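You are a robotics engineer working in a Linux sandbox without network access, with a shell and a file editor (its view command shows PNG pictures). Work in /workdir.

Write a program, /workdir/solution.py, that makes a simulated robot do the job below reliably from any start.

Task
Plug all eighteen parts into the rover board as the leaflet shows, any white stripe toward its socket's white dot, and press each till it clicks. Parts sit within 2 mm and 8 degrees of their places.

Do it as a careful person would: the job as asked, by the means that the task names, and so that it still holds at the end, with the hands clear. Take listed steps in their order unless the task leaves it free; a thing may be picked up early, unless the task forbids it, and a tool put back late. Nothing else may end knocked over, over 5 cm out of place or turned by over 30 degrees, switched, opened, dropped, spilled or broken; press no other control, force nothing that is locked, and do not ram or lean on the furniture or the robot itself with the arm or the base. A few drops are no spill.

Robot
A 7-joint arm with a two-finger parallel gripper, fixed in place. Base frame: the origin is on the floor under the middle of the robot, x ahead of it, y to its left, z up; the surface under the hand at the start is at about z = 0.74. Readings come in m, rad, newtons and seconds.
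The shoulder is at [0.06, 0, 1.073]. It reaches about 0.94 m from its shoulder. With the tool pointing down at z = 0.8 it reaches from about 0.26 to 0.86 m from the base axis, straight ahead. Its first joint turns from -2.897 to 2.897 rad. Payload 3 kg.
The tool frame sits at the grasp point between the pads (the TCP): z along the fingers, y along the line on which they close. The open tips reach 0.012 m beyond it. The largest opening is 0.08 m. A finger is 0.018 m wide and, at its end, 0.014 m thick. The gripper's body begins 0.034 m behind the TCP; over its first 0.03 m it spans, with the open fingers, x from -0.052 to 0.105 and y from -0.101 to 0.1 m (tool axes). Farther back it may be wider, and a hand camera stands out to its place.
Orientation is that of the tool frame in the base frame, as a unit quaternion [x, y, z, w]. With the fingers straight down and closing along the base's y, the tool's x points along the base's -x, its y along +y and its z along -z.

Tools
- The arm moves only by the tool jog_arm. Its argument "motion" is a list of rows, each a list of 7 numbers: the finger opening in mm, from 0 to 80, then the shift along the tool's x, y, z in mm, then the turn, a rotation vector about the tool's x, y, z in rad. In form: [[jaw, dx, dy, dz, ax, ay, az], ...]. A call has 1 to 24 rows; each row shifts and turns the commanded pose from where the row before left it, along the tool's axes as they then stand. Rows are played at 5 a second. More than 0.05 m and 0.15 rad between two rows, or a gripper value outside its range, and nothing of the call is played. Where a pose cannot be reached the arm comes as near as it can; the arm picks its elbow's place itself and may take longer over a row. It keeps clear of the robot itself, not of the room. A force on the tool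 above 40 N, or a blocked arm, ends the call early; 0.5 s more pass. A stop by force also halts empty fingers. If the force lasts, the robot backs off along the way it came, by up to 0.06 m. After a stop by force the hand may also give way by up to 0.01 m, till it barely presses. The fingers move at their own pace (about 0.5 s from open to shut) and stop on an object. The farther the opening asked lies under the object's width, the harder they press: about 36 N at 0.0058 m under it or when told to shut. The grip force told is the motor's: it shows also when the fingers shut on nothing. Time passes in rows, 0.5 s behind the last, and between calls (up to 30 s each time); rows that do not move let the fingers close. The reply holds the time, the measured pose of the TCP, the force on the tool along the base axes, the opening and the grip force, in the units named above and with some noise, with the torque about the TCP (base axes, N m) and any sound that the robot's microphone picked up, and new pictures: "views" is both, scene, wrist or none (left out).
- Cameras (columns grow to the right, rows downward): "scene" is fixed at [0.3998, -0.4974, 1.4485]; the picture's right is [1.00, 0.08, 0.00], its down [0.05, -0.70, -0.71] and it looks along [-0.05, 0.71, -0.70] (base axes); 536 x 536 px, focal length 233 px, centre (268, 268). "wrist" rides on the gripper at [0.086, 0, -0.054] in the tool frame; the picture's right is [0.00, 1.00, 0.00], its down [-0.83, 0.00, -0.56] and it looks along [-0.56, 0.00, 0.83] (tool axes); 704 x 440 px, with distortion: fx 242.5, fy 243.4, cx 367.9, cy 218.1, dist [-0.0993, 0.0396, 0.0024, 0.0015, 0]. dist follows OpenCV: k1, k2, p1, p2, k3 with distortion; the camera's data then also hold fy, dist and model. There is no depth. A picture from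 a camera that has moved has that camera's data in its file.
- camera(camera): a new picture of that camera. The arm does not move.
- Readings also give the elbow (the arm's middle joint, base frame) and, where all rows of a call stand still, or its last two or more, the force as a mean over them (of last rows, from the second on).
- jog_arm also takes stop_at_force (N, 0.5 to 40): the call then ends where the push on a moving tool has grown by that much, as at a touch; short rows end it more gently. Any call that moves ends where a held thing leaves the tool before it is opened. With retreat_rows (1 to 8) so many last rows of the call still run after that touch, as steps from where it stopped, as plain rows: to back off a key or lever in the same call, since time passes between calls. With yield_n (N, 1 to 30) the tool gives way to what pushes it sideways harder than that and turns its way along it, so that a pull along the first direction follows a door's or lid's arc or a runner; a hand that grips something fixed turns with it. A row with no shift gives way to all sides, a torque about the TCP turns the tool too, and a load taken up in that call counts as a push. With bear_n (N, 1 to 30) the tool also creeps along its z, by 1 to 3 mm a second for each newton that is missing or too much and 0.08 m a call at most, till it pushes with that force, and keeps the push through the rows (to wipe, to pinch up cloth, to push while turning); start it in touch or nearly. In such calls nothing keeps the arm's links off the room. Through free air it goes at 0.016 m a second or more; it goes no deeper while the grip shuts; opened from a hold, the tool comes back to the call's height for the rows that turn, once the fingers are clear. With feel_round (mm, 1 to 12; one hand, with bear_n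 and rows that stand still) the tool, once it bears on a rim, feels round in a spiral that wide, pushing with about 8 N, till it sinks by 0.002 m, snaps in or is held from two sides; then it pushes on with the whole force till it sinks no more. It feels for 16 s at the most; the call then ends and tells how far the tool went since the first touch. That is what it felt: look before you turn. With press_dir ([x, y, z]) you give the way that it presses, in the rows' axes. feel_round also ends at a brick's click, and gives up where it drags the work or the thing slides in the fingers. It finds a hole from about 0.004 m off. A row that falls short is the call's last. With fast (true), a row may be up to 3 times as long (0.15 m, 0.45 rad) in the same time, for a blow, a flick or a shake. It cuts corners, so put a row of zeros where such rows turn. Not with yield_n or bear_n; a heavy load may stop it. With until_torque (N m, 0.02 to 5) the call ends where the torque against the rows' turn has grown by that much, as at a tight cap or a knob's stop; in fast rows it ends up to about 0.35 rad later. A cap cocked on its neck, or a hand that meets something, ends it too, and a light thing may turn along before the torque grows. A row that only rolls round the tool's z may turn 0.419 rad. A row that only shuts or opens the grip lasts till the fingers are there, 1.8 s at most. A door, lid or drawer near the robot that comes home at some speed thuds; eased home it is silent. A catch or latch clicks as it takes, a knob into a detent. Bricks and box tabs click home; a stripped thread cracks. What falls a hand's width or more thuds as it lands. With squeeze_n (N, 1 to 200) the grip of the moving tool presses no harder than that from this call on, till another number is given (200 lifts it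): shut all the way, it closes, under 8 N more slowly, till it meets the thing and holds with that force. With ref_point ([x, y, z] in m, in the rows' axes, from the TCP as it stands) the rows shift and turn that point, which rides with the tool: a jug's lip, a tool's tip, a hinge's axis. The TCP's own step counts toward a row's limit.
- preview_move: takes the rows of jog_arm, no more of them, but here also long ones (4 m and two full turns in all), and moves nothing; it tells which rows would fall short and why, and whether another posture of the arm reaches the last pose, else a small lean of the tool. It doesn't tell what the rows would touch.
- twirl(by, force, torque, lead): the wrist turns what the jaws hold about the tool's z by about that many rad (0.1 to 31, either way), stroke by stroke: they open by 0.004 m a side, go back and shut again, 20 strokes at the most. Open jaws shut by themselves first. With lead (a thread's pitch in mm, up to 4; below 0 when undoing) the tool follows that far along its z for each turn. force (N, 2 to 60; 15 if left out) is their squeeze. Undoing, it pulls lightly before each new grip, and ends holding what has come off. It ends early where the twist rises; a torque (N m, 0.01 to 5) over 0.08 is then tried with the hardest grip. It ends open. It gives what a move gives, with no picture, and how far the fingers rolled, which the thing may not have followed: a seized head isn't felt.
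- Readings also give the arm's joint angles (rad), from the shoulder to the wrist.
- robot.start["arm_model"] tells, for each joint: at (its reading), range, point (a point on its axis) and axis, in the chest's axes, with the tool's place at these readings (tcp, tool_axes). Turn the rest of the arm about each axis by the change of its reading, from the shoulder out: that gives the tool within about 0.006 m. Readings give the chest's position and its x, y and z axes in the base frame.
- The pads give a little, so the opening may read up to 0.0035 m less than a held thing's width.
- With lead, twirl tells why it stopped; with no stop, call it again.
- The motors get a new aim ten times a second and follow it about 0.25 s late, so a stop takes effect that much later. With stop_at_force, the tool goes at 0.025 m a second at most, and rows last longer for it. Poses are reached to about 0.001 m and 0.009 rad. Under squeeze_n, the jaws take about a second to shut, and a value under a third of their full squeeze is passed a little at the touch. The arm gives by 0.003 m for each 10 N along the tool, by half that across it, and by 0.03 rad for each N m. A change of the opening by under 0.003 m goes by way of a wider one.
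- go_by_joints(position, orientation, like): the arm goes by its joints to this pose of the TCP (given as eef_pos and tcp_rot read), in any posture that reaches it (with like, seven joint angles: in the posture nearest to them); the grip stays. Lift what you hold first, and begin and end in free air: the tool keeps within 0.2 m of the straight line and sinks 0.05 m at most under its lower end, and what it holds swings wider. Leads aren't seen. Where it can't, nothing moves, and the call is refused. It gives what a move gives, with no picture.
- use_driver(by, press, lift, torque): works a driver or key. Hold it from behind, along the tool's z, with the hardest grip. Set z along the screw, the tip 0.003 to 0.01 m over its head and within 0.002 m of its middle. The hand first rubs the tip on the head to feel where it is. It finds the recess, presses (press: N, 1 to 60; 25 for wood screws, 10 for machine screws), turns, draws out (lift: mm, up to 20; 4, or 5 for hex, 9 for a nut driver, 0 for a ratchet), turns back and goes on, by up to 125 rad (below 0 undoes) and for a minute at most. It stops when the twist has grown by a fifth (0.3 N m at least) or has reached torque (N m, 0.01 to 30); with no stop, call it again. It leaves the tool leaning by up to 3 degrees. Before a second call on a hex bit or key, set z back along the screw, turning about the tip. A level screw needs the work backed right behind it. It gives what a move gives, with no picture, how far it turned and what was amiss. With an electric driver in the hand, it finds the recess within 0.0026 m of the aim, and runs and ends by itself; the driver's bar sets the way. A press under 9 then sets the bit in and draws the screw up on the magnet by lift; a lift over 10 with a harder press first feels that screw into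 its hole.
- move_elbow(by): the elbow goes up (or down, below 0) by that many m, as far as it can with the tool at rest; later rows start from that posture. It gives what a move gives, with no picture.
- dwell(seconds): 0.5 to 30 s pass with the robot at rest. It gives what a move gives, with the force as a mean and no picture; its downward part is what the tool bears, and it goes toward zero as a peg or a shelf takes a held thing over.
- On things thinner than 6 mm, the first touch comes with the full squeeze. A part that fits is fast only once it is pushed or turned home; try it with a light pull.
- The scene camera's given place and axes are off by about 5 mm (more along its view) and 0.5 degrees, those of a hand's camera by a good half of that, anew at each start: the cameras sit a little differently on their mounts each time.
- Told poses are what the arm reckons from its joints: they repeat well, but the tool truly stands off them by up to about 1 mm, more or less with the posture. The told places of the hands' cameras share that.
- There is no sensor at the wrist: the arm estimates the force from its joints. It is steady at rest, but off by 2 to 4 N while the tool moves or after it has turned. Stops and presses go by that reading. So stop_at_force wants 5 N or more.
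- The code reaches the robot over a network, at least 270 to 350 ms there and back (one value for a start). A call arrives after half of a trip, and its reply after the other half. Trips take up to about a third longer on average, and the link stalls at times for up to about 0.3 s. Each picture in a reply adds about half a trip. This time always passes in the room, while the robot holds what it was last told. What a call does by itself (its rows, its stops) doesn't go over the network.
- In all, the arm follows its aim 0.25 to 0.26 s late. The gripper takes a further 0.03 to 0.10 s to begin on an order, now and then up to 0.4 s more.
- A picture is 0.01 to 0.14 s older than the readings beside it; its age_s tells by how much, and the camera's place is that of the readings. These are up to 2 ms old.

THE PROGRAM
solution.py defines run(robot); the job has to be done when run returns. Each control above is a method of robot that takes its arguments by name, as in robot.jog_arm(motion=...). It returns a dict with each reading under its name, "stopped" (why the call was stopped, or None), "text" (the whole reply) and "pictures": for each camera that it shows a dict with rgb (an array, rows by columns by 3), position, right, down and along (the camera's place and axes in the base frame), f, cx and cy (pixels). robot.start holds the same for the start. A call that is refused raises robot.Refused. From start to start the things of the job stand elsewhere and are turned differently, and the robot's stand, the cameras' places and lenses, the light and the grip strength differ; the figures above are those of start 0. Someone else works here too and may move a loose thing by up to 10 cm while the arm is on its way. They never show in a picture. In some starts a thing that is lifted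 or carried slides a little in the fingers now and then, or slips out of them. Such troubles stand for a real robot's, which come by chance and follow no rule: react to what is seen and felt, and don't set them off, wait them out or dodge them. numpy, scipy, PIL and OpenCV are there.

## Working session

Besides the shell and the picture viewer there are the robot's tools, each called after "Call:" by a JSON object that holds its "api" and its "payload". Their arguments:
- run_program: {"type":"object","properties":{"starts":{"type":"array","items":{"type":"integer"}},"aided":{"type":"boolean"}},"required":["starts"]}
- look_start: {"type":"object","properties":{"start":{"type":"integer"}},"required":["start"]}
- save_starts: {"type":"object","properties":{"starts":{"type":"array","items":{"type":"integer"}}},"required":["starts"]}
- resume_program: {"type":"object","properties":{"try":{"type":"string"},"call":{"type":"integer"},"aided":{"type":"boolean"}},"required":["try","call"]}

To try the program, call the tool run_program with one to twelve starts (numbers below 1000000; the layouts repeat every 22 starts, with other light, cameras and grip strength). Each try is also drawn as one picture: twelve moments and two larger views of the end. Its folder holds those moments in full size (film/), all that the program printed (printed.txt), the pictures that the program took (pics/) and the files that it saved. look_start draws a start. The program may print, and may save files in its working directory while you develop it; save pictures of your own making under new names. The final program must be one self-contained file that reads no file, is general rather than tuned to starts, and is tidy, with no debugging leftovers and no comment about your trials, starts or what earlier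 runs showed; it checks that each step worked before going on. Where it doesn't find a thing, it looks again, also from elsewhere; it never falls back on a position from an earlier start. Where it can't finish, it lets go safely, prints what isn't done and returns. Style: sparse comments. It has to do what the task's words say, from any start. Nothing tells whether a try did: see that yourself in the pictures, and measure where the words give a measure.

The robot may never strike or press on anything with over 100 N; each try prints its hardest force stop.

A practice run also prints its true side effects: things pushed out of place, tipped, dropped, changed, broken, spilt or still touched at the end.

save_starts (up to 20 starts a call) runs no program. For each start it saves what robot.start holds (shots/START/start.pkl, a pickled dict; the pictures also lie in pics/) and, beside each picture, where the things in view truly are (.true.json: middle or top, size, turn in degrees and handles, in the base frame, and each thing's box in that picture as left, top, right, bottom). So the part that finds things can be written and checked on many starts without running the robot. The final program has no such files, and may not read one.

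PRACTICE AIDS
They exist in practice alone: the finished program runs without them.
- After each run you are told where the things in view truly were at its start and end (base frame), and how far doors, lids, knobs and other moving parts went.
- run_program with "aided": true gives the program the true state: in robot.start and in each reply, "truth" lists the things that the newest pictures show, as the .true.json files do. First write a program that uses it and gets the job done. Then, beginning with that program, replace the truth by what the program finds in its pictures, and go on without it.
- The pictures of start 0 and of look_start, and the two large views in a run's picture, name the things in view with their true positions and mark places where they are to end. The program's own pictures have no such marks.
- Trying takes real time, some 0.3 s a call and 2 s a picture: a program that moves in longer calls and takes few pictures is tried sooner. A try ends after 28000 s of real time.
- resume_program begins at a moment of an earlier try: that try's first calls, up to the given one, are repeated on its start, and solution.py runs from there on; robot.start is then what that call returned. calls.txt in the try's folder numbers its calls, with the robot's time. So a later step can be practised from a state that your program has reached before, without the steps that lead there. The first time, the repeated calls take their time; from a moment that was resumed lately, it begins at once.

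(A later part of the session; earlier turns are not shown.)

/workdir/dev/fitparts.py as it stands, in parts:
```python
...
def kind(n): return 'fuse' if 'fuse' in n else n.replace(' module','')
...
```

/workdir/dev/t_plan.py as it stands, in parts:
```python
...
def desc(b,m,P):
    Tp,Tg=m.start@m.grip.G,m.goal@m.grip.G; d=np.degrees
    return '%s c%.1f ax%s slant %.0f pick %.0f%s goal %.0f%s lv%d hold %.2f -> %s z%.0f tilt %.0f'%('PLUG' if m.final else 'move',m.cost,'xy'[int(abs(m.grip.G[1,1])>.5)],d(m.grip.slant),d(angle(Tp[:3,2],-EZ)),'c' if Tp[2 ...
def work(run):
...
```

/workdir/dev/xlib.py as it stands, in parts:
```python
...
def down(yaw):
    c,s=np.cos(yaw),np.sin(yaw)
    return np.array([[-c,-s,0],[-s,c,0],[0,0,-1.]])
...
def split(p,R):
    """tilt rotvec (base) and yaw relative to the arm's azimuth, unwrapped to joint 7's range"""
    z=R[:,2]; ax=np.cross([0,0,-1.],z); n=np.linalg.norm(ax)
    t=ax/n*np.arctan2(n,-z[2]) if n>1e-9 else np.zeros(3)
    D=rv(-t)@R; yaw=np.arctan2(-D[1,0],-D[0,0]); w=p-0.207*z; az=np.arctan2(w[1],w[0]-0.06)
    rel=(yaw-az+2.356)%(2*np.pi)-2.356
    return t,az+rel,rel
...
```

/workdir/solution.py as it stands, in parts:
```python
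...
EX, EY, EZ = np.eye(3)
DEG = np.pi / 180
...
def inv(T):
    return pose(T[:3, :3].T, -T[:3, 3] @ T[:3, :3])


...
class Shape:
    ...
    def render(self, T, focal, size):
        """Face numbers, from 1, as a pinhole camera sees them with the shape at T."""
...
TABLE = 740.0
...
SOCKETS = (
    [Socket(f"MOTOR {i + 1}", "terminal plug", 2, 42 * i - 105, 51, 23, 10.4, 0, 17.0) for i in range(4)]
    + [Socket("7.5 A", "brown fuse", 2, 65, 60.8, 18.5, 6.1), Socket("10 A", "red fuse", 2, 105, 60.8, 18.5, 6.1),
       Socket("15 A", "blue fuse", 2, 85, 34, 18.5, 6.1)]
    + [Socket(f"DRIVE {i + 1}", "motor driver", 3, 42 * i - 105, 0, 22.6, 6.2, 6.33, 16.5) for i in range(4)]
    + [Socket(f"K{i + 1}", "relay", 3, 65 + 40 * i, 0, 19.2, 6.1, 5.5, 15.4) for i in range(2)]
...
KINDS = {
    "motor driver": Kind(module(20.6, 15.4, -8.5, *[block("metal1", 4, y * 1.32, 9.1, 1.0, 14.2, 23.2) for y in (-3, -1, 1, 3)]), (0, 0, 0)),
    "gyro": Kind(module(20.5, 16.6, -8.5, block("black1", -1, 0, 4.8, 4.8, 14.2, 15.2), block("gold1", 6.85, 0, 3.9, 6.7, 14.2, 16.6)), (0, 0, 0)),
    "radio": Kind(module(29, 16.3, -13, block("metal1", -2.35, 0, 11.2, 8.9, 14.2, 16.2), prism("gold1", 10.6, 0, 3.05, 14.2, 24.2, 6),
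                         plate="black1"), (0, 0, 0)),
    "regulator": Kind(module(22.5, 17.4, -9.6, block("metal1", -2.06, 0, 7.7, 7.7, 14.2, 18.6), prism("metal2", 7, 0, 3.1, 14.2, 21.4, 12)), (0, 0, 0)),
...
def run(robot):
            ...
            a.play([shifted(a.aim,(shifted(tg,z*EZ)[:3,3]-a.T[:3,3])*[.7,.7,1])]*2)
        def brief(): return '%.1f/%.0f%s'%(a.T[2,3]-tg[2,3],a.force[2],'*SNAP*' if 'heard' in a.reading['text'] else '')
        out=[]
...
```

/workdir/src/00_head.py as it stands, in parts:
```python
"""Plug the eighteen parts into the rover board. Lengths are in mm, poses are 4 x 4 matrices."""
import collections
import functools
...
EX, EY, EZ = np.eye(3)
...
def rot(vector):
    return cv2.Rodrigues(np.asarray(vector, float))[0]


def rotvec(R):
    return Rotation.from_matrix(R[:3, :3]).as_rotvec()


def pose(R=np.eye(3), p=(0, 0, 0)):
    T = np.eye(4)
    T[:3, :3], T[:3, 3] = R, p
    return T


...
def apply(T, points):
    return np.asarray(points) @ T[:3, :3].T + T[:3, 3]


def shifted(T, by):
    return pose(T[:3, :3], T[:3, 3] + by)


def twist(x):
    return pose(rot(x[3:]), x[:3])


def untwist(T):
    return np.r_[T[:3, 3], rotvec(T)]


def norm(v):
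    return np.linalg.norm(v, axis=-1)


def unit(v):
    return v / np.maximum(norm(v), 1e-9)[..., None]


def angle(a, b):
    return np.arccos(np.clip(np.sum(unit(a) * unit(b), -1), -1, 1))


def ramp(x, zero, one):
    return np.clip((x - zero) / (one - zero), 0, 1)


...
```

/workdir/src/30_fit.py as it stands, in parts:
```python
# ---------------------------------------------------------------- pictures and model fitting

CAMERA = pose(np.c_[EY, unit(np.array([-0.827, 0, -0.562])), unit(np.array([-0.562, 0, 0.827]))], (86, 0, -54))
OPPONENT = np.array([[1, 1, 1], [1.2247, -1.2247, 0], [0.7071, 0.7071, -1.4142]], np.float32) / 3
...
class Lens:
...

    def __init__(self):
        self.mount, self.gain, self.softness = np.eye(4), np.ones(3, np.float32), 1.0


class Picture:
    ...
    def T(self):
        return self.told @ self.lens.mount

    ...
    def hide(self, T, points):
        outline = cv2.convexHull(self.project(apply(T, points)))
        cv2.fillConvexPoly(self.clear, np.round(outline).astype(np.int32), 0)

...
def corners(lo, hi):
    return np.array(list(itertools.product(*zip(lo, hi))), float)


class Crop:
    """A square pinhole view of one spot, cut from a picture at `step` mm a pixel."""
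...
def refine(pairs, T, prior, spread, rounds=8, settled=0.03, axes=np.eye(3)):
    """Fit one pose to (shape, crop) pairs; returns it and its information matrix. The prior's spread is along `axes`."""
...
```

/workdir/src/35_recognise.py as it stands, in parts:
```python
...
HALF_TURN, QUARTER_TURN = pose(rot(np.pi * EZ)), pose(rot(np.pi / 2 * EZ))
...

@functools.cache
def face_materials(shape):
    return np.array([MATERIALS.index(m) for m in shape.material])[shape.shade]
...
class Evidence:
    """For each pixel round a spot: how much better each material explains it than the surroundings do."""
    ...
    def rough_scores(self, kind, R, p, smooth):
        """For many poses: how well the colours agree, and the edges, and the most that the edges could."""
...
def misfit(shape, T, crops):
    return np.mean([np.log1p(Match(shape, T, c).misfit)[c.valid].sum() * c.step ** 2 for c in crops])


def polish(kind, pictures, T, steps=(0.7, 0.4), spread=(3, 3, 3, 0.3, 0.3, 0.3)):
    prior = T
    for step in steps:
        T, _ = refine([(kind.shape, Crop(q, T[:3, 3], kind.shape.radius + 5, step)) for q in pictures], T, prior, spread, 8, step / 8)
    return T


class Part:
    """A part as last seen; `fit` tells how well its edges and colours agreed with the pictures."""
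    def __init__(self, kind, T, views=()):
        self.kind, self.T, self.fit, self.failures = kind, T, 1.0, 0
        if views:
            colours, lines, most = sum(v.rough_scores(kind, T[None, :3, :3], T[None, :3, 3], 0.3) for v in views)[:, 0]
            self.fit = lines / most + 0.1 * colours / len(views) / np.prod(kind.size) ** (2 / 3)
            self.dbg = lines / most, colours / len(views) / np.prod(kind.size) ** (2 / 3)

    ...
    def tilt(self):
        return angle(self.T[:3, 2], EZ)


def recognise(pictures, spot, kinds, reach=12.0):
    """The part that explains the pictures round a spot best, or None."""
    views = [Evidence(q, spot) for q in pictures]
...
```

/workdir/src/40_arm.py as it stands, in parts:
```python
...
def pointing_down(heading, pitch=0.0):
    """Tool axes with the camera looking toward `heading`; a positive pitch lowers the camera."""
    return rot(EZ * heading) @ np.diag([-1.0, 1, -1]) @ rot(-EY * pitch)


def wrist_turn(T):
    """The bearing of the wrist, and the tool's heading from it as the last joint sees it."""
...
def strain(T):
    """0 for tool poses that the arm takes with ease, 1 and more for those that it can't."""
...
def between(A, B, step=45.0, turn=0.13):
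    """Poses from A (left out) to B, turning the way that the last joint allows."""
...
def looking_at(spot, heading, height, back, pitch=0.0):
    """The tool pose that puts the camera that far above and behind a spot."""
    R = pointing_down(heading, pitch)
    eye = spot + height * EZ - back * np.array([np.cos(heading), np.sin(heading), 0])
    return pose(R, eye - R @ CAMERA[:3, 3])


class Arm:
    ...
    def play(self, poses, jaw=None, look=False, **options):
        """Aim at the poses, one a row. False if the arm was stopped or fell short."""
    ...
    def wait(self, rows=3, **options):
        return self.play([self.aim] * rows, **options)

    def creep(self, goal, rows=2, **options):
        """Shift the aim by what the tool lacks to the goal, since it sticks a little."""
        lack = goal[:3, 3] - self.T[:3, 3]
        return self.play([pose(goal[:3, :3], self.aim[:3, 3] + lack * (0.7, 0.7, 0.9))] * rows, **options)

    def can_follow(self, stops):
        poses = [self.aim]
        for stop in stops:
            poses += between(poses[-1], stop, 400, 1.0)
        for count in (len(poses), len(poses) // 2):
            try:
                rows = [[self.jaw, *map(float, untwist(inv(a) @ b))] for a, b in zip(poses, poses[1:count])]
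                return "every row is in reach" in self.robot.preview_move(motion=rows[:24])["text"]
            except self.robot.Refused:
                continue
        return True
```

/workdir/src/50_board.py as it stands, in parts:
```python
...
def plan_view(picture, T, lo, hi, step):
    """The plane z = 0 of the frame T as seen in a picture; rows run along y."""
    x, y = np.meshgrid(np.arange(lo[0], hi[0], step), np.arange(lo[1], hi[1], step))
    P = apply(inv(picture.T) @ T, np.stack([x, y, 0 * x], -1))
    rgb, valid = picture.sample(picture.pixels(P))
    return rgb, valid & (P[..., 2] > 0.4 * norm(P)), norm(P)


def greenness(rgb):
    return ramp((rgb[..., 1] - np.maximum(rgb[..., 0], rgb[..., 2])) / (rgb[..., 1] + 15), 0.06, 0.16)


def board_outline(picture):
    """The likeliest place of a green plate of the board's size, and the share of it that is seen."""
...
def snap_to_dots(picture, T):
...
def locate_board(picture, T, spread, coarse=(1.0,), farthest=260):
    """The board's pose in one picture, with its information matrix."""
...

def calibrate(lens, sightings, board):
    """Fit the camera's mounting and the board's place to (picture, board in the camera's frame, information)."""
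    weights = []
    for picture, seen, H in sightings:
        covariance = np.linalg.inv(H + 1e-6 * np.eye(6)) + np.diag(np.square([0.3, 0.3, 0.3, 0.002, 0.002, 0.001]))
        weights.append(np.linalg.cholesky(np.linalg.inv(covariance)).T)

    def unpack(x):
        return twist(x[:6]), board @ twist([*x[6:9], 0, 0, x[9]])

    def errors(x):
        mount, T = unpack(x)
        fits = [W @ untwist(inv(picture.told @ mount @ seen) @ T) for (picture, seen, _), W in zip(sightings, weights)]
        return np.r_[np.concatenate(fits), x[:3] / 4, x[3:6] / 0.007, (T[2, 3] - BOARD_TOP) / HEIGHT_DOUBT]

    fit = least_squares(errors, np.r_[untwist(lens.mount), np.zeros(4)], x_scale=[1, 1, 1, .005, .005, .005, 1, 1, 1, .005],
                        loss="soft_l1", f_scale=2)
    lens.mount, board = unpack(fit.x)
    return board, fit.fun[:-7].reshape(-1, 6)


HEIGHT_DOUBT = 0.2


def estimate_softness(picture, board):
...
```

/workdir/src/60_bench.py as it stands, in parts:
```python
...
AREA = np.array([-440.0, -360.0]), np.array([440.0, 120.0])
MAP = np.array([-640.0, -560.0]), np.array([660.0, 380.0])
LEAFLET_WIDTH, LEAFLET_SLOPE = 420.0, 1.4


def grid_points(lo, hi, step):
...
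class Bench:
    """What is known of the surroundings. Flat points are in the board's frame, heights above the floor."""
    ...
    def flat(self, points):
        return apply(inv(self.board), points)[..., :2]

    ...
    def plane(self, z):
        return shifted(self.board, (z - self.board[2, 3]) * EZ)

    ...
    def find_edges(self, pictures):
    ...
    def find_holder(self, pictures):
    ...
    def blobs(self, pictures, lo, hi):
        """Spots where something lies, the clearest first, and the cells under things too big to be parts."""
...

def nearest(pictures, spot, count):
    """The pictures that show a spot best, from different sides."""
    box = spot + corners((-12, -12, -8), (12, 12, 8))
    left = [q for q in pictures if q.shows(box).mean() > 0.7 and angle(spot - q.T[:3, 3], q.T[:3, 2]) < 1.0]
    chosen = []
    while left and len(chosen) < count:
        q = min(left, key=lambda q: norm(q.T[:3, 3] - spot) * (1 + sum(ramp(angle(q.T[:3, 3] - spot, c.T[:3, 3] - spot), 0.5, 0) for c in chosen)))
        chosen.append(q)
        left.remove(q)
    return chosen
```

```bash
cd /workdir; python3 - <<'E'
s=open('src/70_plan.py').read()
s=s.replace("return Grips(self.kind, *(column","return type(self)(self.kind, *(column")
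s=s.replace('''@functools.cache
def all_grips''','''class Pinches(Grips):
    """Grips from above on whatever the jaws meet, good only for getting a part out of a tight place."""

    def hold(self):
        depth = TIP - ((self.kind.shape.points - self.G[:, None, :3, 3]) @ self.G[:, :3, 2:])[..., 0].min(1)
        return ramp(depth, 2, 10), 0 * depth


def all_pinches(part):
    points, rows = part.kind.shape.points @ part.T[:3, :3].T, []
    for heading, level in itertools.product(np.arange(36) * 10 * DEG, (0, 1)):
        R = pointing_down(heading)
        lo, hi = (points @ R).min(0), (points @ R).max(0)
        at = part.at + R @ (*(lo + hi)[:2] / 2, min(hi[2], lo[2] + 15) - TIP)
        rows.append((inv(part.T) @ pose(R, at), (hi - lo)[1], 2.6 + level, level, 5 + 0.25 * (hi - lo)[1] + 0.7 * (1 - level)))
    return Pinches(part.kind, *map(np.array, zip(*rows)))


@functools.cache
def all_grips''')
s=s.replace("[(0.0, EY, 90)] * (kind.size[0] < 35 and kind.size[1] > 10)","[(0.0, EY, 90)] * int(kind.size[0] < 35 and kind.size[1] > 10)")
s=s.replace("if n % 10 == 0 and part.tilt > 20 * DEG:","if n % 8 == 0 and (part.tilt > 20 * DEG or not kind.striped):")
s=s.replace('''    return [(start, grips) for start, grips in ways if len(grips.G)]''','''    pinches = all_pinches(part)
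    pinches.cost += rng.random(len(pinches.G)) * min(part.failures, 3) * 2
    ways.append((part.T, pinches.fitted(space, part.T)))
    return [(start, grips) for start, grips in ways if len(grips.G)]''')
s=s.replace('''            if not kind.striped or norm(rotvec(inv(start) @ part.T)) < 20 * DEG]''','''            if type(grips) is Grips and (not kind.striped or part.tilt < 50 * DEG and norm(rotvec(inv(start) @ part.T)) < 20 * DEG)]''')
s=s.replace('''.ranked(space, start), start) for start, grips in sources]
        ways = [(g.cost''','''.ranked(space, start), start) for start, grips in sources
                if type(grips) is Grips or angle(T[2, :3], start[2, :3]) < 6 * DEG]
        ways = [(g.cost''')
s=s.replace("        if n > 700 or sum(m.cost < 12 for m in moves) > (10 if n > 200 else 50):","        if n > 700 or len(moves) > 250 or sum(m.cost < 12 for m in moves) > (10 if n > 200 else 50):")
open('src/70_plan.py','w').write(s)
s=open('dev/t_plan.py').read()
s=s.replace("Grips(m.grip.kind,","type(m.grip)(m.grip.kind,").replace("'PLUG' if m.final else 'move'","'PLUG' if m.final else 'move' if type(m.grip) is Grips else 'pinch'")
open('dev/t_plan.py','w').write(s)
E
cd dev; time python3 t_plan.py 006_start3 006_start17 006_start13 006_start16 2>&1| grep -v "front\|c0\.[0-9] ax"
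```

```text
start3 7.5 A [ 226. -278.] tilt 89: PLUG c3.5 axx slant 25 pick 64c goal 25 lv1 hold 0.39 -> [65. 61.] z773 tilt 0 0.9s
start17 MOTOR 1 [-147. -289.] tilt 90: move c2.8 axx slant 35 pick 55c goal 35 lv1 hold 0.47 -> [-211. -194.] z757 tilt 0 1.6s
start3 MOTOR 1 [ -51. -103.] tilt 51: move c4.2 axy slant 15 pick 29 goal 15c lv1 hold 0.79 -> [-181. -188.] z757 tilt 0 2.2s
start3 DRIVE 2 [-213.  -81.] tilt 90: move c4.0 axx slant 55 pick 35c goal 55 lv1 hold 0.47 -> [ 236. -152.] z759 tilt 0 2.6s
start17 MOTOR 2 [  -6. -101.] tilt 89: move c3.1 axy slant 60 pick 29 goal 60c lv1 hold 0.64 -> [-199. -227.] z757 tilt 0 5.1s
start17 DRIVE 1 [-273.  -20.] tilt 2: move c1.6 axx slant 30 pick 32 goal 30 lv1 hold 0.61 -> [-145. -143.] z759 tilt 0 1.4s
start17 DRIVE 2 [-113. -279.] tilt 91: move c2.5 axx slant 45 pick 46c goal 45 lv1 hold 0.53 -> [  71. -167.] z759 tilt 0 1.5s
start3 DRIVE 3 [  72. -102.] tilt 91: move c5.1 axx slant 60 pick 31 goal 60c lv1 hold 0.60 -> [-289. -251.] z752 tilt 0 5.4s
start3 K1 [-204. -259.] tilt 90: move c2.9 axx slant 50 pick 40c goal 50 lv1 hold 0.52 -> [  68. -227.] z758 tilt 0 1.8s
start3 K2 [ -67. -253.] tilt 90: move c2.1 axx slant 45 pick 45c goal 45 lv1 hold 0.68 -> [-163. -218.] z758 tilt 0 1.7s
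start17 BUZZER [ -60. -114.] tilt 178: move c32.1 axy slant 180 pick 2 goal 2 lv1 hold 0.26 -> [-154. -239.] z756 tilt 178 4.4s
      move c6.9 axx slant 110 pick 69c goal 20 lv1 hold 0.48 -> [254. -32.] z748 tilt 90 1.6s
      PLUG c3.6 axx slant 40 pick 50 goal 40c lv1 hold 0.53 -> [105. -50.] z773 tilt 0 0.1s
/workdir/src/40_arm.py:14: RuntimeWarning: divide by zero encountered in divide
  level = x + x[..., 2:] / (1 - z[..., 2:]) * (z - EZ)
/workdir/src/40_arm.py:14: RuntimeWarning: invalid value encountered in multiply
  level = x + x[..., 2:] / (1 - z[..., 2:]) * (z - EZ)
start3 GYRO [157. -84.] tilt 169: move c22.0 axy slant 140 pick 51 goal 50c lv1 hold 0.36 -> [-205. -245.] z750 tilt 90 5.1s
      move c3.0 axy slant 40 pick 50 goal 40c lv1 hold 0.37 -> [-196. -164.] z755 tilt 0 1.8s
start13 7.5 A [-139. -106.] tilt 88: pinch c17.0 axx slant 88 pick 0 goal 2 lv1 hold 0.25 -> [-238. -236.] z749 tilt 90 5.8s
      PLUG c4.5 axx slant 30 pick 60c goal 30 lv1 hold 0.34 -> [65. 61.] z773 tilt 0 0.1s
start13 DRIVE 1 [ -36. -107.] tilt 91: move c7.2 axx slant 70 pick 21c goal 65 lv0 hold 0.20 -> [107. -32.] z774 tilt 5 4.5s
start13 DRIVE 2 [   5. -107.] tilt 91: move c7.0 axx slant 90 pick 1 goal 1 lv1 hold 0.51 -> [-268. -266.] z748 tilt 91 5.2s
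      move c2.6 axx slant 45 pick 46c goal 45 lv1 hold 0.49 -> [  41. -188.] z759 tilt 0 1.8s
start13 5 V [ 157. -101.] tilt 125: move c18.2 axx slant 120 pick 5 goal 30c lv1 hold 0.68 -> [308. -56.] z749 tilt 90 4.3s
      move c2.4 axx slant 55 pick 35c goal 55 lv1 hold 0.61 -> [221. -38.] z751 tilt 0 2.1s
real	0m46.669s
user	1m10.659s
sys	0m1.579s
```

```bash
cd /workdir
sed -i 's|x\[..., 2:\] / (1 - z\[..., 2:\])|x[..., 2:] / (1.000001 - z[..., 2:])|' src/40_arm.py
python3 - <<'E'
s=open('src/50_board.py').read()
s=s[:s.index('\n\nHEIGHT_DOUBT = 0.2')].replace('HEIGHT_DOUBT','0.2').replace('return board, fit.fun[:-7].reshape(-1, 6)','return board')
open('src/50_board.py','w').write(s)
s=open('src/30_fit.py').read()
s=s.replace("np.ones(3, np.float32), 1.0","np.ones(3, np.float32), 0.85")
open('src/30_fit.py','w').write(s)
s=open('src/35_recognise.py').read()
s=s.replace('''        self.kind, self.T, self.fit, self.failures = kind, T, 1.0, 0
''','''        self.kind, self.T, self.fit, self.failures, self.pictures = kind, T, 1.0, 0, []
''')
open('src/35_recognise.py','w').write(s)
s=open('src/60_bench.py').read()
s=s.replace('''

def nearest(''','''
    def update(self, pictures, centre=None, radius=0.0):
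        """Bring the loose parts up to date, everywhere or round a spot; there the nearest one is recognised afresh."""
        lo, hi = AREA if centre is None else (self.flat(centre) - radius - 20, self.flat(centre) + radius + 20)
        spots, clutter = self.blobs(pictures, lo, hi)
        if centre is None:
            self.clutter, self.fixed = clutter, None
        else:
            spots = [centre] + [s for s in spots if 14 < norm((s - centre)[:2]) < radius]
        for part in list(self.loose):
            views = [Evidence(q, part.at) for q in nearest(pictures, part.at, 3)] if centre is None or norm(part.at - centre) < radius else []
            if len(views) > 1 and (Part(part.kind, part.T, views).fit < SURE - 0.1 or centre is not None and norm(part.at - centre) < 12):
                self.loose.remove(part)
        for spot in spots:
            chosen, known = nearest(pictures, spot, 4), self.loose + list(self.seated.values())
            if len(chosen) > 1 and not any(p.covers(spot, 5) for p in known):
                part = recognise(chosen, spot, KINDS.values(), 14)
                if part and part.fit > SURE and not any(p.covers(part.at, 2) for p in known):
                    part.pictures = chosen
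                    self.loose.append(part)


def nearest(''')
s=s.replace("LEAFLET_WIDTH, LEAFLET_SLOPE = 420.0, 1.4\n","LEAFLET_WIDTH, LEAFLET_SLOPE = 420.0, 1.4\nSURE = 0.34\n")
open('src/60_bench.py','w').write(s)
s=open('src/35_recognise.py').read()
s=s.replace('''        return angle(self.T[:3, 2], EZ)
''','''        return angle(self.T[:3, 2], EZ)

    def covers(self, spot, margin):
        return (abs(apply(inv(self.T), np.r_[spot[:2], self.at[2]])) < self.kind.size / 2 + margin).all()
''')
open('src/35_recognise.py','w').write(s)
E
cat > src/80_job.py <<'E'
# ---------------------------------------------------------------- the job

class Trouble(Exception):
    """A step did not work out."""


def at_height(T, z):
    return shifted(T, (z - T[2, 3]) * EZ)


def way_out(T):
    """The steepest direction in which the open fingers can leave what is between them."""
    return unit(EZ - T[2, 1] * T[:3, 1])


class Job:
    def __init__(self, robot):
        self.arm, self.rng = Arm(robot), np.random.default_rng(0)
        self.bench = self.part = self.held = None

    # ------------------------------------------------------------ getting about

    def load(self, held=None):
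        held = self.held if held is None else held
        return None if held is None else apply(held, corners(-self.part.kind.size / 2, self.part.kind.size / 2))

    def route(self, space, start, goal, width, load=None):
        """Stops on a free way: up, across, if need be by the middle of the bench, and down."""
        tips = np.r_[corners((-9, -width / 2 - 14, 0), (9, width / 2 + 14, TIP)), np.zeros((0, 3)) if load is None else load]
        z = max(max(T[2, 3], TABLE + 44 - (tips @ T[2, :3]).min()) for T in (start, goal))
        for lift, detour in ((0, 0), (12, 0), (28, 0), (50, 0), (10, 1), (80, 0), (40, 1), (120, 1)):
            hub = self.bench.spot((0.3 * self.bench.flat(start[:3, 3] + goal[:3, 3])[0], -160), z + lift)
            stops = [at_height(start, z + lift), *[pose(T[:3, :3], hub) for T in (start, goal) if detour], at_height(goal, z + lift)]
            way = np.array([T for a, b in zip(stops, stops[1:]) for T in [a] + between(a, b, 12, 0.08)])
            if space.room(way, width, load).min() > 5:
                return stops + [goal]
        return None

    def travel(self, goal, jaw=None, look=False):
        arm = self.arm
        stops = self.route(Space(self.bench), arm.aim, goal, arm.opening if jaw is None else max(jaw, arm.opening), self.load())
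        if stops is None:
            raise Trouble("no free way")
        stops = [b for a, b in zip([arm.aim] + stops, stops) if norm(untwist(inv(a) @ b) * (1, 1, 1, 50, 50, 50)) > 0.5] or [goal]
        if not arm.move(*stops, jaw=jaw, look=look):
            raise Trouble("the arm was stopped on its way")
        return arm.picture

    def lower(self, goal, up, force=13):
        """Come down on a goal gently."""
        arm = self.arm
        for attempt in range(2):
            if arm.play(between(arm.aim, shifted(goal, 4.5 * up), 5) + [shifted(goal, 4.5 * up)], stop_at_force=force):
                break
        else:
            raise Trouble("something is in the way")
        if not all(arm.creep(shifted(goal, height * up), stop_at_force=force) for height in (2.5, 1, 0)):
            raise Trouble("something is in the way")

    def rise(self, height, look=False):
        arm = self.arm
        arm.move(shifted(arm.aim, 8 * way_out(arm.T)), shifted(arm.T, height * way_out(arm.T)), step=10, look=look)

    # ------------------------------------------------------------ looking

    def find_board(self):
        arm = self.arm
        for bearing in (None, 0.9, 0.3, -0.3, -0.9, 1.5, -1.5):
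            if bearing is not None:
                arm.move(pose(pointing_down(bearing, 0.2), rot(EZ * bearing) @ (480, 0, 1060) + 60 * EX), look=True)
            board, share = board_outline(arm.picture)
            if share > 0.25:
                arm.move(looking_at(apply(board, (0, -20, 0)), np.arctan2(board[1, 1], board[0, 1]), 260, 110), look=True)
                board, contrast = snap_to_dots(arm.picture, board_outline(arm.picture)[0])
                if contrast > 0.25:
                    return board
        raise Trouble("the board was not found")

    def calibrate(self):
        """Find the board, and learn from it how the camera sits. Returns the pictures taken."""
        arm, board, sightings = self.arm, self.find_board(), []
        self.bench, pictures = Bench(board), [arm.picture]
        heading, space = np.arctan2(board[1, 1], board[0, 1]), Space(self.bench)
        for turn, height, back, pitch in ((-1.4, 160, 60, 0), (-0.7, 200, 20, -0.35), (0, 150, 70, 0), (0, 130, 140, 0.35),
                                          (0.9, 200, 80, 0), (1.6, 160, 60, 0), (2.4, 180, 40, 0)):
            goal = looking_at(apply(board, (0, -25, 0)), heading + turn, height, back, pitch)
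            if strain(goal) < 0.9 and space.room(goal[None], 80)[0] > 6 and arm.can_follow([goal]):
                picture = self.travel(goal, look=True)
                T = snap_to_dots(picture, board)[0] if len(sightings) < 3 else board
                T, information = locate_board(picture, T, (3, 3, 3, 0.01, 0.01, 0.01), (2.5, 1.0))
                sightings.append((picture, inv(picture.T) @ T, information))
                board = calibrate(arm.lens, sightings, board)
                pictures.append(picture)
        fits = [(q, *locate_board(q, board, (1, 1, 1, 0.004, 0.004, 0.004))) for q in pictures[1:]]
        self.bench = Bench(calibrate(arm.lens, [(q, inv(q.T) @ T, information) for q, T, information in fits], board))
        plans = [plan_view(q, self.bench.plane(TABLE), (-300, -90), (300, 60), 4.0) for q in pictures]
        table = np.median(np.concatenate([rgb[valid & (greenness(rgb) == 0)] for rgb, valid, _ in plans]), 0)
        arm.lens.gain = (table.mean() / table).astype(np.float32)
        return pictures

    def survey(self, pictures=(), height=190.0, turn=0.0):
        """Look over the whole bench."""
        bench, pictures = self.bench, list(pictures)
        heading, space = np.arctan2(bench.board[1, 1], bench.board[0, 1]) + turn, Space(bench)
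        for row, y in enumerate((-60, -170, -280)):
            for x in np.linspace(310, -250, 5)[::-1 if row % 2 else 1]:
                for back, pitch in ((0, 0), (50, 0), (90, 0.2), (140, 0.4)):
                    goal = looking_at(bench.spot((x, y), TABLE + 7), heading, height, back, pitch)
                    if strain(goal) < 0.7 and space.room(goal[None], 80)[0] > 10:
                        with contextlib.suppress(Trouble):
                            pictures.append(self.travel(goal, 80, True))
                        break
        if bench.leaflet is None:
            bench.find_edges(pictures)
            bench.find_holder(pictures)
        bench.update(pictures)

    def views(self, spot, count, stances=((100, 75, 0), (115, 40, 0), (125, 120, 0), (110, 150, 0.35), (170, 170, 0.35))):
        """Close pictures of a spot from different sides."""
        arm, space, pictures = self.arm, Space(self.bench), []
        goals = np.array([looking_at(spot, heading, *stance) for stance in stances for heading in np.arange(24) * 15 * DEG + self.rng.random()])
        goals = goals[(strain(goals) < 0.75) & (space.room(goals, 70) > 8)]
        eyes = (goals @ CAMERA)[:, :3, 3]
        sight = np.linspace(0.15, 0.7, 12)[:, None, None] * (eyes - spot) + spot
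        hidden = space.over(apply(space.frame, sight).transpose(1, 2, 0), 0).min(1) < 0
        cost = norm(eyes - spot) / 60 + 2 * strain(goals) + 3 * hidden + 0.3 * abs(wrist_turn(goals)[1] - 0.8)
        for _ in range(3 * count):
            if len(pictures) == count or np.all(cost > 99):
                break
            k = np.argmin(cost + 0.3 * abs(wrist_turn(goals)[1] - wrist_turn(arm.T)[1]))
            cost[k] = 100
            with contextlib.suppress(Trouble):
                pictures.append(self.travel(goals[k], 70, True))
                cost += 6 * ramp(angle(eyes - spot, eyes[k] - spot), 0.75, 0.1)
        return pictures

    def inspect(self, spot):
        """Look closely at a spot; the part that lies there, if any."""
        bench, pictures = self.bench, self.views(spot, 3)
        bench.update(pictures, spot, 65)
        part = min(bench.loose, key=lambda p: norm(p.at - spot), default=None)
        if part is None or norm(part.at - spot) > 24 or not any(q in pictures for q in part.pictures):
            bench.update(pictures, spot, 140)
            return None
        if part.kind is KINDS["buzzer"] and part.tilt < 45 * DEG:
            # its row of pins shows only from low down
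            pins = apply(part.T, (0, 0, -6))
            crops = [Crop(q, pins, 9, 0.3) for q in self.views(pins, 3, ((42, 115, 0.45), (55, 140, 0.45), (70, 160, 0.4)))]
            if crops:
                part.T = min((part.T, part.T @ QUARTER_TURN), key=lambda T: misfit(part.kind.shape, T, crops))
        return part

    def seek(self, kind):
        """A loose part of that kind, freshly seen from close by."""
        bench, surveys = self.bench, 0
        for _ in range(12):
            needed = collections.Counter(KINDS[s.kind] for s in SOCKETS if s not in bench.seated)
            known = collections.Counter(p.kind for p in bench.loose)
            parts = [p for p in bench.loose if p.kind is kind]
            doubtful = [p for p in bench.loose if known[p.kind] > needed[p.kind] and self.rng.random() < 0.5]
            if parts or doubtful:
                old = min(parts or doubtful, key=lambda p: p.failures + p.tilt / 2 + norm(p.at - self.arm.T[:3, 3]) / 400)
                part = self.inspect(old.at)
                if part and part.kind is kind:
                    part.failures = old.failures
                    return part
            elif surveys < 3:
                self.survey(height=(175, 140, 160)[surveys], turn=(0.0, 0.9, -0.7)[surveys])
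                surveys += 1
        return None

    # ------------------------------------------------------------ handling

    def hover(self, part, T):
        """Backed off from a grip till the finger tips are over the part."""
        lowest = (corners((-9, -25, 0), (9, 25, TIP)) @ T[2, :3]).min() + T[2, 3]
        top = apply(part.T, part.kind.shape.points)[:, 2].max()
        return shifted(T, max(top + 14 - lowest, 20) * way_out(T))

    def choose(self, part, socket):
        space = Space(self.bench, part)
        for move in plan_moves(space, part, socket, self.rng):
            pick, drop = move.start @ move.grip.G, move.goal @ move.grip.G
            over_pick, over_drop = self.hover(part, pick), shifted(drop, 24 * EZ)
            there = self.route(space, self.arm.aim, over_pick, 70)
            across = self.route(space, over_pick, over_drop, move.grip.width)
            if there and across and self.arm.can_follow(there + [pick] + across + [drop]):
                return move
        raise Trouble("no way to grip it")

    def pick(self, part, move, doubt):
        arm, kind, grip = self.arm, part.kind, move.grip
        picture = self.travel(self.hover(part, move.start @ grip.G), look=True, jaw=grip.width + 2 * grip.gap)
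        seen = polish(kind, part.pictures[-3:] + [picture], part.T, (0.38,))
        if doubt and Part(kind, seen, [Evidence(picture, part.at)]).fit < SURE - 0.1:
            return False
        start, part.T = seen @ inv(part.T) @ move.start, seen
        goal = start @ grip.G
        self.lower(goal, way_out(goal))
        if norm(arm.T[:3, 3] - goal[:3, 3]) > 0.5:
            arm.creep(goal)
        self.part, held = part, inv(arm.T) @ start
        self.bench.loose.remove(part)
        held[1, 3], held[:3, :3] = 0, grip.G[:3, :3].T
        arm.wait(2, jaw=0, squeeze_n=4)
        arm.wait(3, squeeze_n=200)
        if arm.opening < 2.5 or type(grip) is Grips and not -3.5 < arm.opening - grip.width < 2.5:
            raise Trouble("the fingers did not close on it properly")
        self.held, self.width = held, arm.opening
        self.rise(norm(self.hover(part, goal)[:3, 3] - goal[:3, 3]) + 4)
        return True

    def measure_hold(self):
        """From the newest picture, how the part sits in the fingers now."""
        arm, kind, picture = self.arm, self.part.kind, self.arm.picture
        if arm.opening < self.width - 2.5:
            self.held = None
            raise Trouble("it slipped out")
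        prior = arm.T @ self.held
        view, axes = Evidence(picture, prior[:3, 3]), self.held[:3, :3].T
        slides = np.array([(0, 0, z, 0, a, 0) for z in np.arange(-4, 12.1, 0.5) for a in np.arange(-30, 31, 3) * DEG])
        tries = np.array([arm.T @ pose(rot(s[3:]) @ self.held[:3, :3], self.held[:3, 3] + s[:3]) for s in slides])
        best = tries[np.argmax((1, 12, 0) @ view.rough_scores(kind, tries[:, :3, :3], tries[:, :3, 3], 0.5))]
        crops = [Crop(picture, best[:3, 3], kind.shape.radius + 6, step) for step in (0.6, 0.35)]
        fits = []
        for T, centre in [(shifted(prior, z * arm.T[:3, 2]), prior) for z in (0, -1.2, 1.2)] + [(best, best)]:
            for crop in crops:
                T, _ = refine([(kind.shape, crop)], T, centre, (0.1, 0.3, 1, 0.03, 0.03, 0.02), axes=axes)
            fits.append((misfit(kind.shape, T, crops[1:]) * (1.03 if centre is best else 1), len(fits), T))
        self.held = inv(arm.T) @ min(fits)[2]
        return Part(kind, min(fits)[2], [view]).fit

    def let_go(self):
        """Open the fingers round the part and back off; it counts as loose."""
        arm, part = self.arm, self.part
        if self.held is not None:
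            part.T = arm.T @ self.held
        self.part = self.held = None
        arm.wait(2, jaw=max(arm.opening, 0.7 * part.kind.size[1]) + 5.4)
        self.rise(norm(self.hover(part, arm.T)[:3, 3] - arm.T[:3, 3]) + 6, look=True)
        self.bench.loose.append(part)

    def set_down(self, goal, measure=True):
        arm, points = self.arm, self.part.kind.shape.points
        ground = apply(goal, points)[:, 2].min()
        self.travel(shifted(goal @ inv(self.held), 24 * EZ), look=True)
        planned = goal @ inv(self.held)
        if measure:
            self.measure_hold()
        T = goal @ inv(self.held)
        if Space(self.bench).body_room(T[None])[0] < -1 or not measure:
            T = planned
        T = shifted(T, (ground - apply(T @ self.held, points)[:, 2].min()) * EZ)
        arm.play(between(arm.aim, shifted(T, 7 * EZ), 5) + [shifted(T, 7 * EZ)], stop_at_force=13)
        arm.creep(shifted(T, 4.5 * EZ), 3)
        free = arm.force[2]
        for height in (2.5, 1.2, 0.3, -0.5, -1.2, -2.0, -3.0):
            arm.creep(shifted(T, height * EZ), 3)
            if arm.force[2] - free > 3.5 or arm.T[2, 3] - T[2, 3] > height + 1.6:
                break
        self.let_go()

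    def press(self, goal):
        """Push the part home in small steps, giving way sideways. True if it clicked at the right depth."""
        arm, clicked = self.arm, False
        for height in (10, 8.5, 7.3):
            if not arm.creep(shifted(goal, height * EZ), 3):
                return False
        free = arm.force
        for _ in range(30):
            force = arm.force - free
            height = arm.T[2, 3] - goal[2, 3]
            if force[2] > (13 if clicked else 17) or height < (-0.5 if clicked else -1.8):
                break
            sideways = (0.3 * (goal[:3, 3] - arm.T[:3, 3]) + 0.1 * force) * (1, 1, 0)
            arm.play([shifted(arm.aim, sideways - (1.2 if force[2] < 7 else 0.8) * EZ)] * 3)
            clicked |= "snap" in arm.reading["text"] or "click" in arm.reading["text"]
        for _ in range(6):
            force = arm.force - free
            if force[2] > 2.5:
                arm.play([shifted(arm.aim, force * (0.2, 0.2, 0.28))] * 3)
        return clicked and height < 2.6

    def plug(self, socket, seat):
        arm, bench, kind = self.arm, self.bench, self.part.kind
        for attempt, offset in enumerate(((0, 0), (2, 0), (-2, 0), (0, 2), (0, -2), (4, 0), (-4, 0))):
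            if kind is KINDS["buzzer"] and attempt in (1, 2) and self.turn_buzzer(seat):
                offset = (0, 0)
            picture = self.travel(shifted(seat @ inv(self.held), 18 * EZ), look=True)
            self.measure_hold()
            for part in [Part(kind, arm.T @ self.held), *bench.seated.values(), *bench.loose]:
                if norm(part.at - seat[:3, 3]) < 150:
                    picture.hide(part.T, corners(-part.kind.size / 2 - 1, part.kind.size / 2 + 1))
            board, _ = locate_board(picture, bench.board, (0.6, 0.6, 0.3, 0.002, 0.002, 0.003), farthest=150)
            goal = seat @ inv(self.held)
            across = unit(goal[:3, 1] * (1, 1, 0))
            shift = (apply(board, socket.at) - apply(bench.board, socket.at)) * (1, 1, 0) + offset[0] * np.cross(across, -EZ) + offset[1] * across
            goal = shifted(goal, shift)
            space = Space(bench)
            if min(space.body_room(goal[None])[0], space.finger_room(goal[None], self.width)[0]) < -2.5:
                raise Trouble("it sits badly in the fingers")
            arm.move(shifted(goal, 12 * EZ), step=5)
            if self.press(goal):
                return self.let_go()
            self.rise(12 + goal[2, 3] - arm.T[2, 3])
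        raise Trouble("it does not go in")

    def turn_buzzer(self, seat):
        """Take the buzzer's pins to run the other way, if the hand can turn to suit."""
        for turn in (QUARTER_TURN, inv(QUARTER_TURN)):
            goal = seat @ inv(self.held @ turn)
            space = Space(self.bench)
            if (angle(goal[:3, 2], -EZ) < 20 * DEG and strain(goal) < 0.9
                    and min(space.body_room(goal[None])[0], space.finger_room(goal[None], self.width, 2.6)[0]) > -1):
                self.held = self.held @ turn
                return True
        return False

    def is_seated(self, socket, pictures):
        kind, seat = KINDS[socket.kind], self.bench.seat(socket)
        T = polish(kind, pictures, seat, (0.5, 0.38), (0.5, 0.5, 0.7, 0.04, 0.04, 0.04))
        views = [Evidence(q, seat[:3, 3]) for q in pictures]
        fit, reversed_fit = (Part(kind, T @ turn, views).fit for turn in (np.eye(4), HALF_TURN))
        error = untwist(inv(seat) @ T)
        self.dbg = fit, reversed_fit, error
        return fit > SURE - 0.1 and (fit > reversed_fit or not kind.striped) and norm(error[:3]) < 2 and norm(error[3:]) < 6 * DEG

    def recover(self):
        """After trouble: get free, and put down what is held."""
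        arm = self.arm
        arm.aim = arm.T
        if self.part is None:
            return self.rise(max(TABLE + 70 - arm.T[2, 3], 8))
        if self.held is not None and arm.opening > 2:
            self.rise(max(TABLE + 70 - arm.T[2, 3], 8))
            space, part = Space(self.bench), Part(self.part.kind, arm.T @ self.held)
            for _, T in sorted(itertools.islice(resting_places(space, part, self.rng), 600), key=lambda place: place[0]):
                tool = (T @ inv(self.held))[None]
                if (min(space.body_room(tool)[0], space.finger_room(tool, self.width, 2.6)[0]) > -1 and tool[0, 2, 2] < -0.5
                        and strain(tool[0]) < 0.7 and arm.can_follow([shifted(tool[0], 30 * EZ), tool[0]])):
                    with contextlib.suppress(Trouble):
                        return self.set_down(T, False)
                    break
        self.let_go()

    def fill(self, socket):
        bench, kind, doubted = self.bench, KINDS[socket.kind], None
        for _ in range(14):
            part = self.seek(kind)
            if part is None:
                return
            try:
                move = self.choose(part, socket)
                if not self.pick(part, move, doubted is None or norm(doubted - part.at) > 2):
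                    doubted = part.at
                elif not move.final:
                    self.set_down(move.goal, type(move.grip) is Grips)
                else:
                    self.plug(socket, move.goal)
                    if self.is_seated(socket, [self.arm.picture]) or self.is_seated(socket, self.views(part.at, 3)):
                        bench.loose.remove(part)
                        bench.seated[socket] = Part(kind, bench.seat(socket))
                        return
                    raise Trouble("it is not seated")
            except Trouble as trouble:
                print(f"{socket.label}: {trouble}")
                part.failures += 1
                self.recover()

    def check_board(self):
        """Look over the board; what isn't seated after all counts as loose again."""
        bench = self.bench
        pictures = [q for x in (-85, 0, 85) for q in self.views(apply(bench.board, (x, 0, 12)), 2, ((130, 60, 0), (150, 100, 0)))]
        for socket, part in list(bench.seated.items()):
            seen = nearest(pictures, part.at, 3)
            if not (seen and self.is_seated(socket, seen) or self.is_seated(socket, self.views(part.at, 3))):
                print(f"{socket.label}: not seated after all")
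                bench.loose.append(bench.seated.pop(socket))

    def work(self):
        self.survey(self.calibrate())
        for _ in range(3):
            for socket in sorted(SOCKETS, key=lambda s: (s.step, KINDS[s.kind].striped)):
                if socket not in self.bench.seated:
                    self.fill(socket)
            self.check_board()
            if len(self.bench.seated) == len(SOCKETS):
                break
        self.travel(pose(pointing_down(np.arctan2(*self.bench.board[1::-1, 1])), self.bench.spot((0, -110), TABLE + 200)), 80, True)


def run(robot):
    job = Job(robot)
    try:
        job.work()
    except (Trouble, robot.Refused) as trouble:
        print("stopped:", trouble)
        if job.bench:
            job.recover()
    missing = [s.label for s in SOCKETS if not job.bench or s not in job.bench.seated]
    print("not done: " + ", ".join(missing) if missing else "all eighteen parts are plugged in")
E
sed -i 's/^import collections/import collections\nimport contextlib/' src/00_head.py
cat > dev/trace.py <<'E'
# ---- dev tracer
import pickle,time,os,sys,traceback
np.set_printoptions(precision=1,suppress=True,linewidth=200)
NAME={v:k for k,v in KINDS.items()}; LOG=[]; J=[]; T0=time.time(); _IO=np.linalg.inv(OPPONENT)
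def say(*a):
    arm=J[0].arm; print('[%d %ds r%d]'%(CALLS[0],arm.reading['time'],time.time()-T0),*a,flush=True)
CALLS=[0]
def d6(T): return untwist(T)*[1,1,1,57.3,57.3,57.3]
def wrap(cls,name,before=None,after=None):
    f=getattr(cls,name)
    def g(self,*a,**k):
        c=before(self,*a,**k) if before else None
        r=f(self,*a,**k)
        if after: after(self,r,c,*a,**k)
        return r
    setattr(cls,name,g)
def overlay(shape,T,q,half=24,k=2):
    c=Crop(q,T[:3,3],half,.3); rgb=np.clip(c.image@_IO.T*110/255,0,1)**.7*255; im=cv2.resize(rgb.astype(np.uint8)[...,::-1],None,fx=k,fy=k,interpolation=cv2.INTER_CUBIC)
    f=shape.shade[shape.render(c.inverse@T,c.focal*k,c.size*k)]; e=np.zeros(f.shape,bool); e[1:]|=f[1:]!=f[:-1]; e[:,1:]|=f[:,1:]!=f[:,:-1]
    im[e]=(im[e]*0.55+np.array([0,255,255])*0.45).astype(np.uint8); return im
def snap(tag,kind,T,pics):
    os.makedirs('ov',exist_ok=True); cv2.imwrite('ov/%04d_%s.jpg'%(CALLS[0],tag),np.hstack([overlay(kind.shape,T,q) for q in pics]))
def fl(T): b=J[0].bench; return np.r_[b.flat(T[:3,3]),T[2,3]-TABLE]
def truth(p):
    ts=[t for t in J[0].arm.reading.get('truth',[]) if t['name'].replace(' module','')==NAME[p.kind]]
    if not ts: return ''
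    t=min(ts,key=lambda t:norm(np.array(t['centre'])*1000-p.at)); return 'truth d%s tilt %d'%((np.array(t['centre'])*1000-p.at)@J[0].bench.board[:3,:3],t['tilt'])
def dp(p): return '%s %s tilt %.0f fit %.2f'%(NAME[p.kind],fl(p.T).round(),p.tilt/DEG,p.fit)
def _note(s,r,c,reading):
    if J:
        CALLS[0]+=1
        if 'wrist' in reading['pictures']:
            o=dict(reading,call=CALLS[0],pictures={'wrist':dict(reading['pictures']['wrist'],rgb=cv2.imencode('.png',reading['pictures']['wrist']['rgb'])[1])}); s.picture.call=CALLS[0]
            os.makedirs('log',exist_ok=True); pickle.dump(o,open('log/%04d.pkl'%CALLS[0],'wb'))
        extra=[l for l in reading['text'].split('\n') if 'heard' in l and 'snap' not in l or 'reach' in l or 'left' in l]
        if reading['stopped'] or extra: say('   !',reading['stopped'],[e[:150] for e in extra],fl(s.T) if J[0].bench else '',s.force)
        TR.append((s.T[2,3],s.force.copy(),'snap' in reading['text'],s.T[:3,3].copy()))
TR=[]
wrap(Arm,'note',after=_note)
def _cf(s,r,c,stops):
    CALLS[0]+=1
    if not r: say('   preview no')
wrap(Arm,'can_follow',after=_cf)
def state(s):
    b=s.bench; pickle.dump(dict({k:getattr(b,k) for k in ('board','holder','front','side','leaflet','clutter')},mount=s.arm.lens.mount,gain=s.arm.lens.gain,loose=[(NAME[p.kind],p.T) for p in b.loose],seated=[k.label for k in b.seated]),open('log/state_%04d.pk'%CALLS[0],'wb'))
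wrap(Job,'__init__',after=lambda s,r,c,robot:J.append(s))
wrap(Job,'calibrate',after=lambda s,r,c:say('calibrated',len(r),s.bench.board[:3,3],d6(s.arm.lens.mount)))
wrap(Job,'survey',after=lambda s,r,c,*a,**k:say('survey',len(s.bench.loose),'holder %.2f'%s.bench.holder_score,s.bench.front[0],s.bench.side[0],s.bench.leaflet[0],'; '.join(dp(p) for p in s.bench.loose if p.tilt>.15 or p.fit<.45),'MISSING',collections.Counter(k.kind for k in SOCKETS if k not in s.bench.seated)-collections.Counter(NAME[p.kind] for p in s.bench.loose)))
wrap(Job,'fill',before=lambda s,k:(state(s),say('====',k.label)))
def _ins(s,r,c,spot):
    say(' inspect',fl(pose(p=spot)).round(),dp(r)+' '+truth(r) if r else 'NOTHING',len(s.bench.loose))
    if r: snap('see',r.kind,r.T,r.pictures)
wrap(Job,'inspect',after=_ins)
def _ch(s,m,c,part,socket):
    Tp,Tg=m.start@m.grip.G,m.goal@m.grip.G; d=np.degrees
    say(' plan %s c%.1f ax%s slant %.0f pick %.0f%s goal %.0f%s lv%d hold %.2f -> %s tilt %.0f'%('PLUG' if m.final else 'move' if type(m.grip) is Grips else 'pinch',m.cost,'xy'[int(abs(m.grip.G[1,1])>.5)],d(m.grip.slant),d(angle(Tp[:3,2],-EZ)),'c' if Tp[2,0]<-.05 else '',d(angle(Tg[:3,2],-EZ)),'c' if Tg[2,0]<-.05 else '',m.grip.level,type(m.grip)(m.grip.kind,m.grip.G[None],0,0,0,0).hold()[0][0],fl(m.goal).round(),d(angle(m.goal[:3,2],EZ))),'levelled' if m.start is not part.T else '')
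wrap(Job,'choose',after=_ch)
wrap(Job,'pick',after=lambda s,r,c,p,m,d:say(' picked','w %.1f/%.1f'%(s.arm.opening,m.grip.width)) if r else (say(' DOUBT'),snap('doubt',p.kind,p.T,[s.arm.picture])))
def _mh(s,r,c):
    say(' hold fit %.2f'%r,np.r_[s.held[:3,3]-c[:3,3],rotvec(s.held@inv(c))*57.3],'w %.1f'%s.arm.opening,truth(Part(s.part.kind,s.arm.T@s.held))); snap('hold',s.part.kind,s.arm.T@s.held,[s.arm.picture])
wrap(Job,'measure_hold',before=lambda s:s.held.copy(),after=_mh)
def _pr(s,r,c,goal):
    t=TR[c:]; f0=t[min(2,len(t)-1)][1]
    say(' press',r,' '.join('%.1f/%.0f%s'%(z-goal[2,3],f[2]-f0[2],'*' if sn else '') for z,f,sn,_ in t[2:]),'xy',((s.arm.T[:3,3]-goal[:3,3])@goal[:3,:3])[:2])
wrap(Job,'press',before=lambda s,g:len(TR),after=_pr)
wrap(Job,'let_go',before=lambda s:say(' let go',' '.join('%.1f/%.0f'%(z-TABLE,f[2]) for z,f,_,_ in TR[-5:])) if s.held is None or abs(fl(s.arm.T@s.held)[:2]).max()>110 else 0)
def _is(s,r,c,k,pics):
    e=s.dbg[2]*[1,1,1,57.3,57.3,57.3]
    if not r or len(pics)==1 or norm(e[:3])>1.2 or norm(e[3:])>3: say(' seated',k.label,r,len(pics),'%.2f %.2f'%s.dbg[:2],e,truth(Part(KINDS[k.kind],s.bench.seat(k))))
    if not r: snap('seat',KINDS[k.kind],s.bench.seat(k)@twist(s.dbg[2]),pics)
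wrap(Job,'is_seated',after=_is)
E
python3 dev/build.py dev/trace.py; python3 -c "exec(open('solution.py').read())"
```

```text
1736 lines
```

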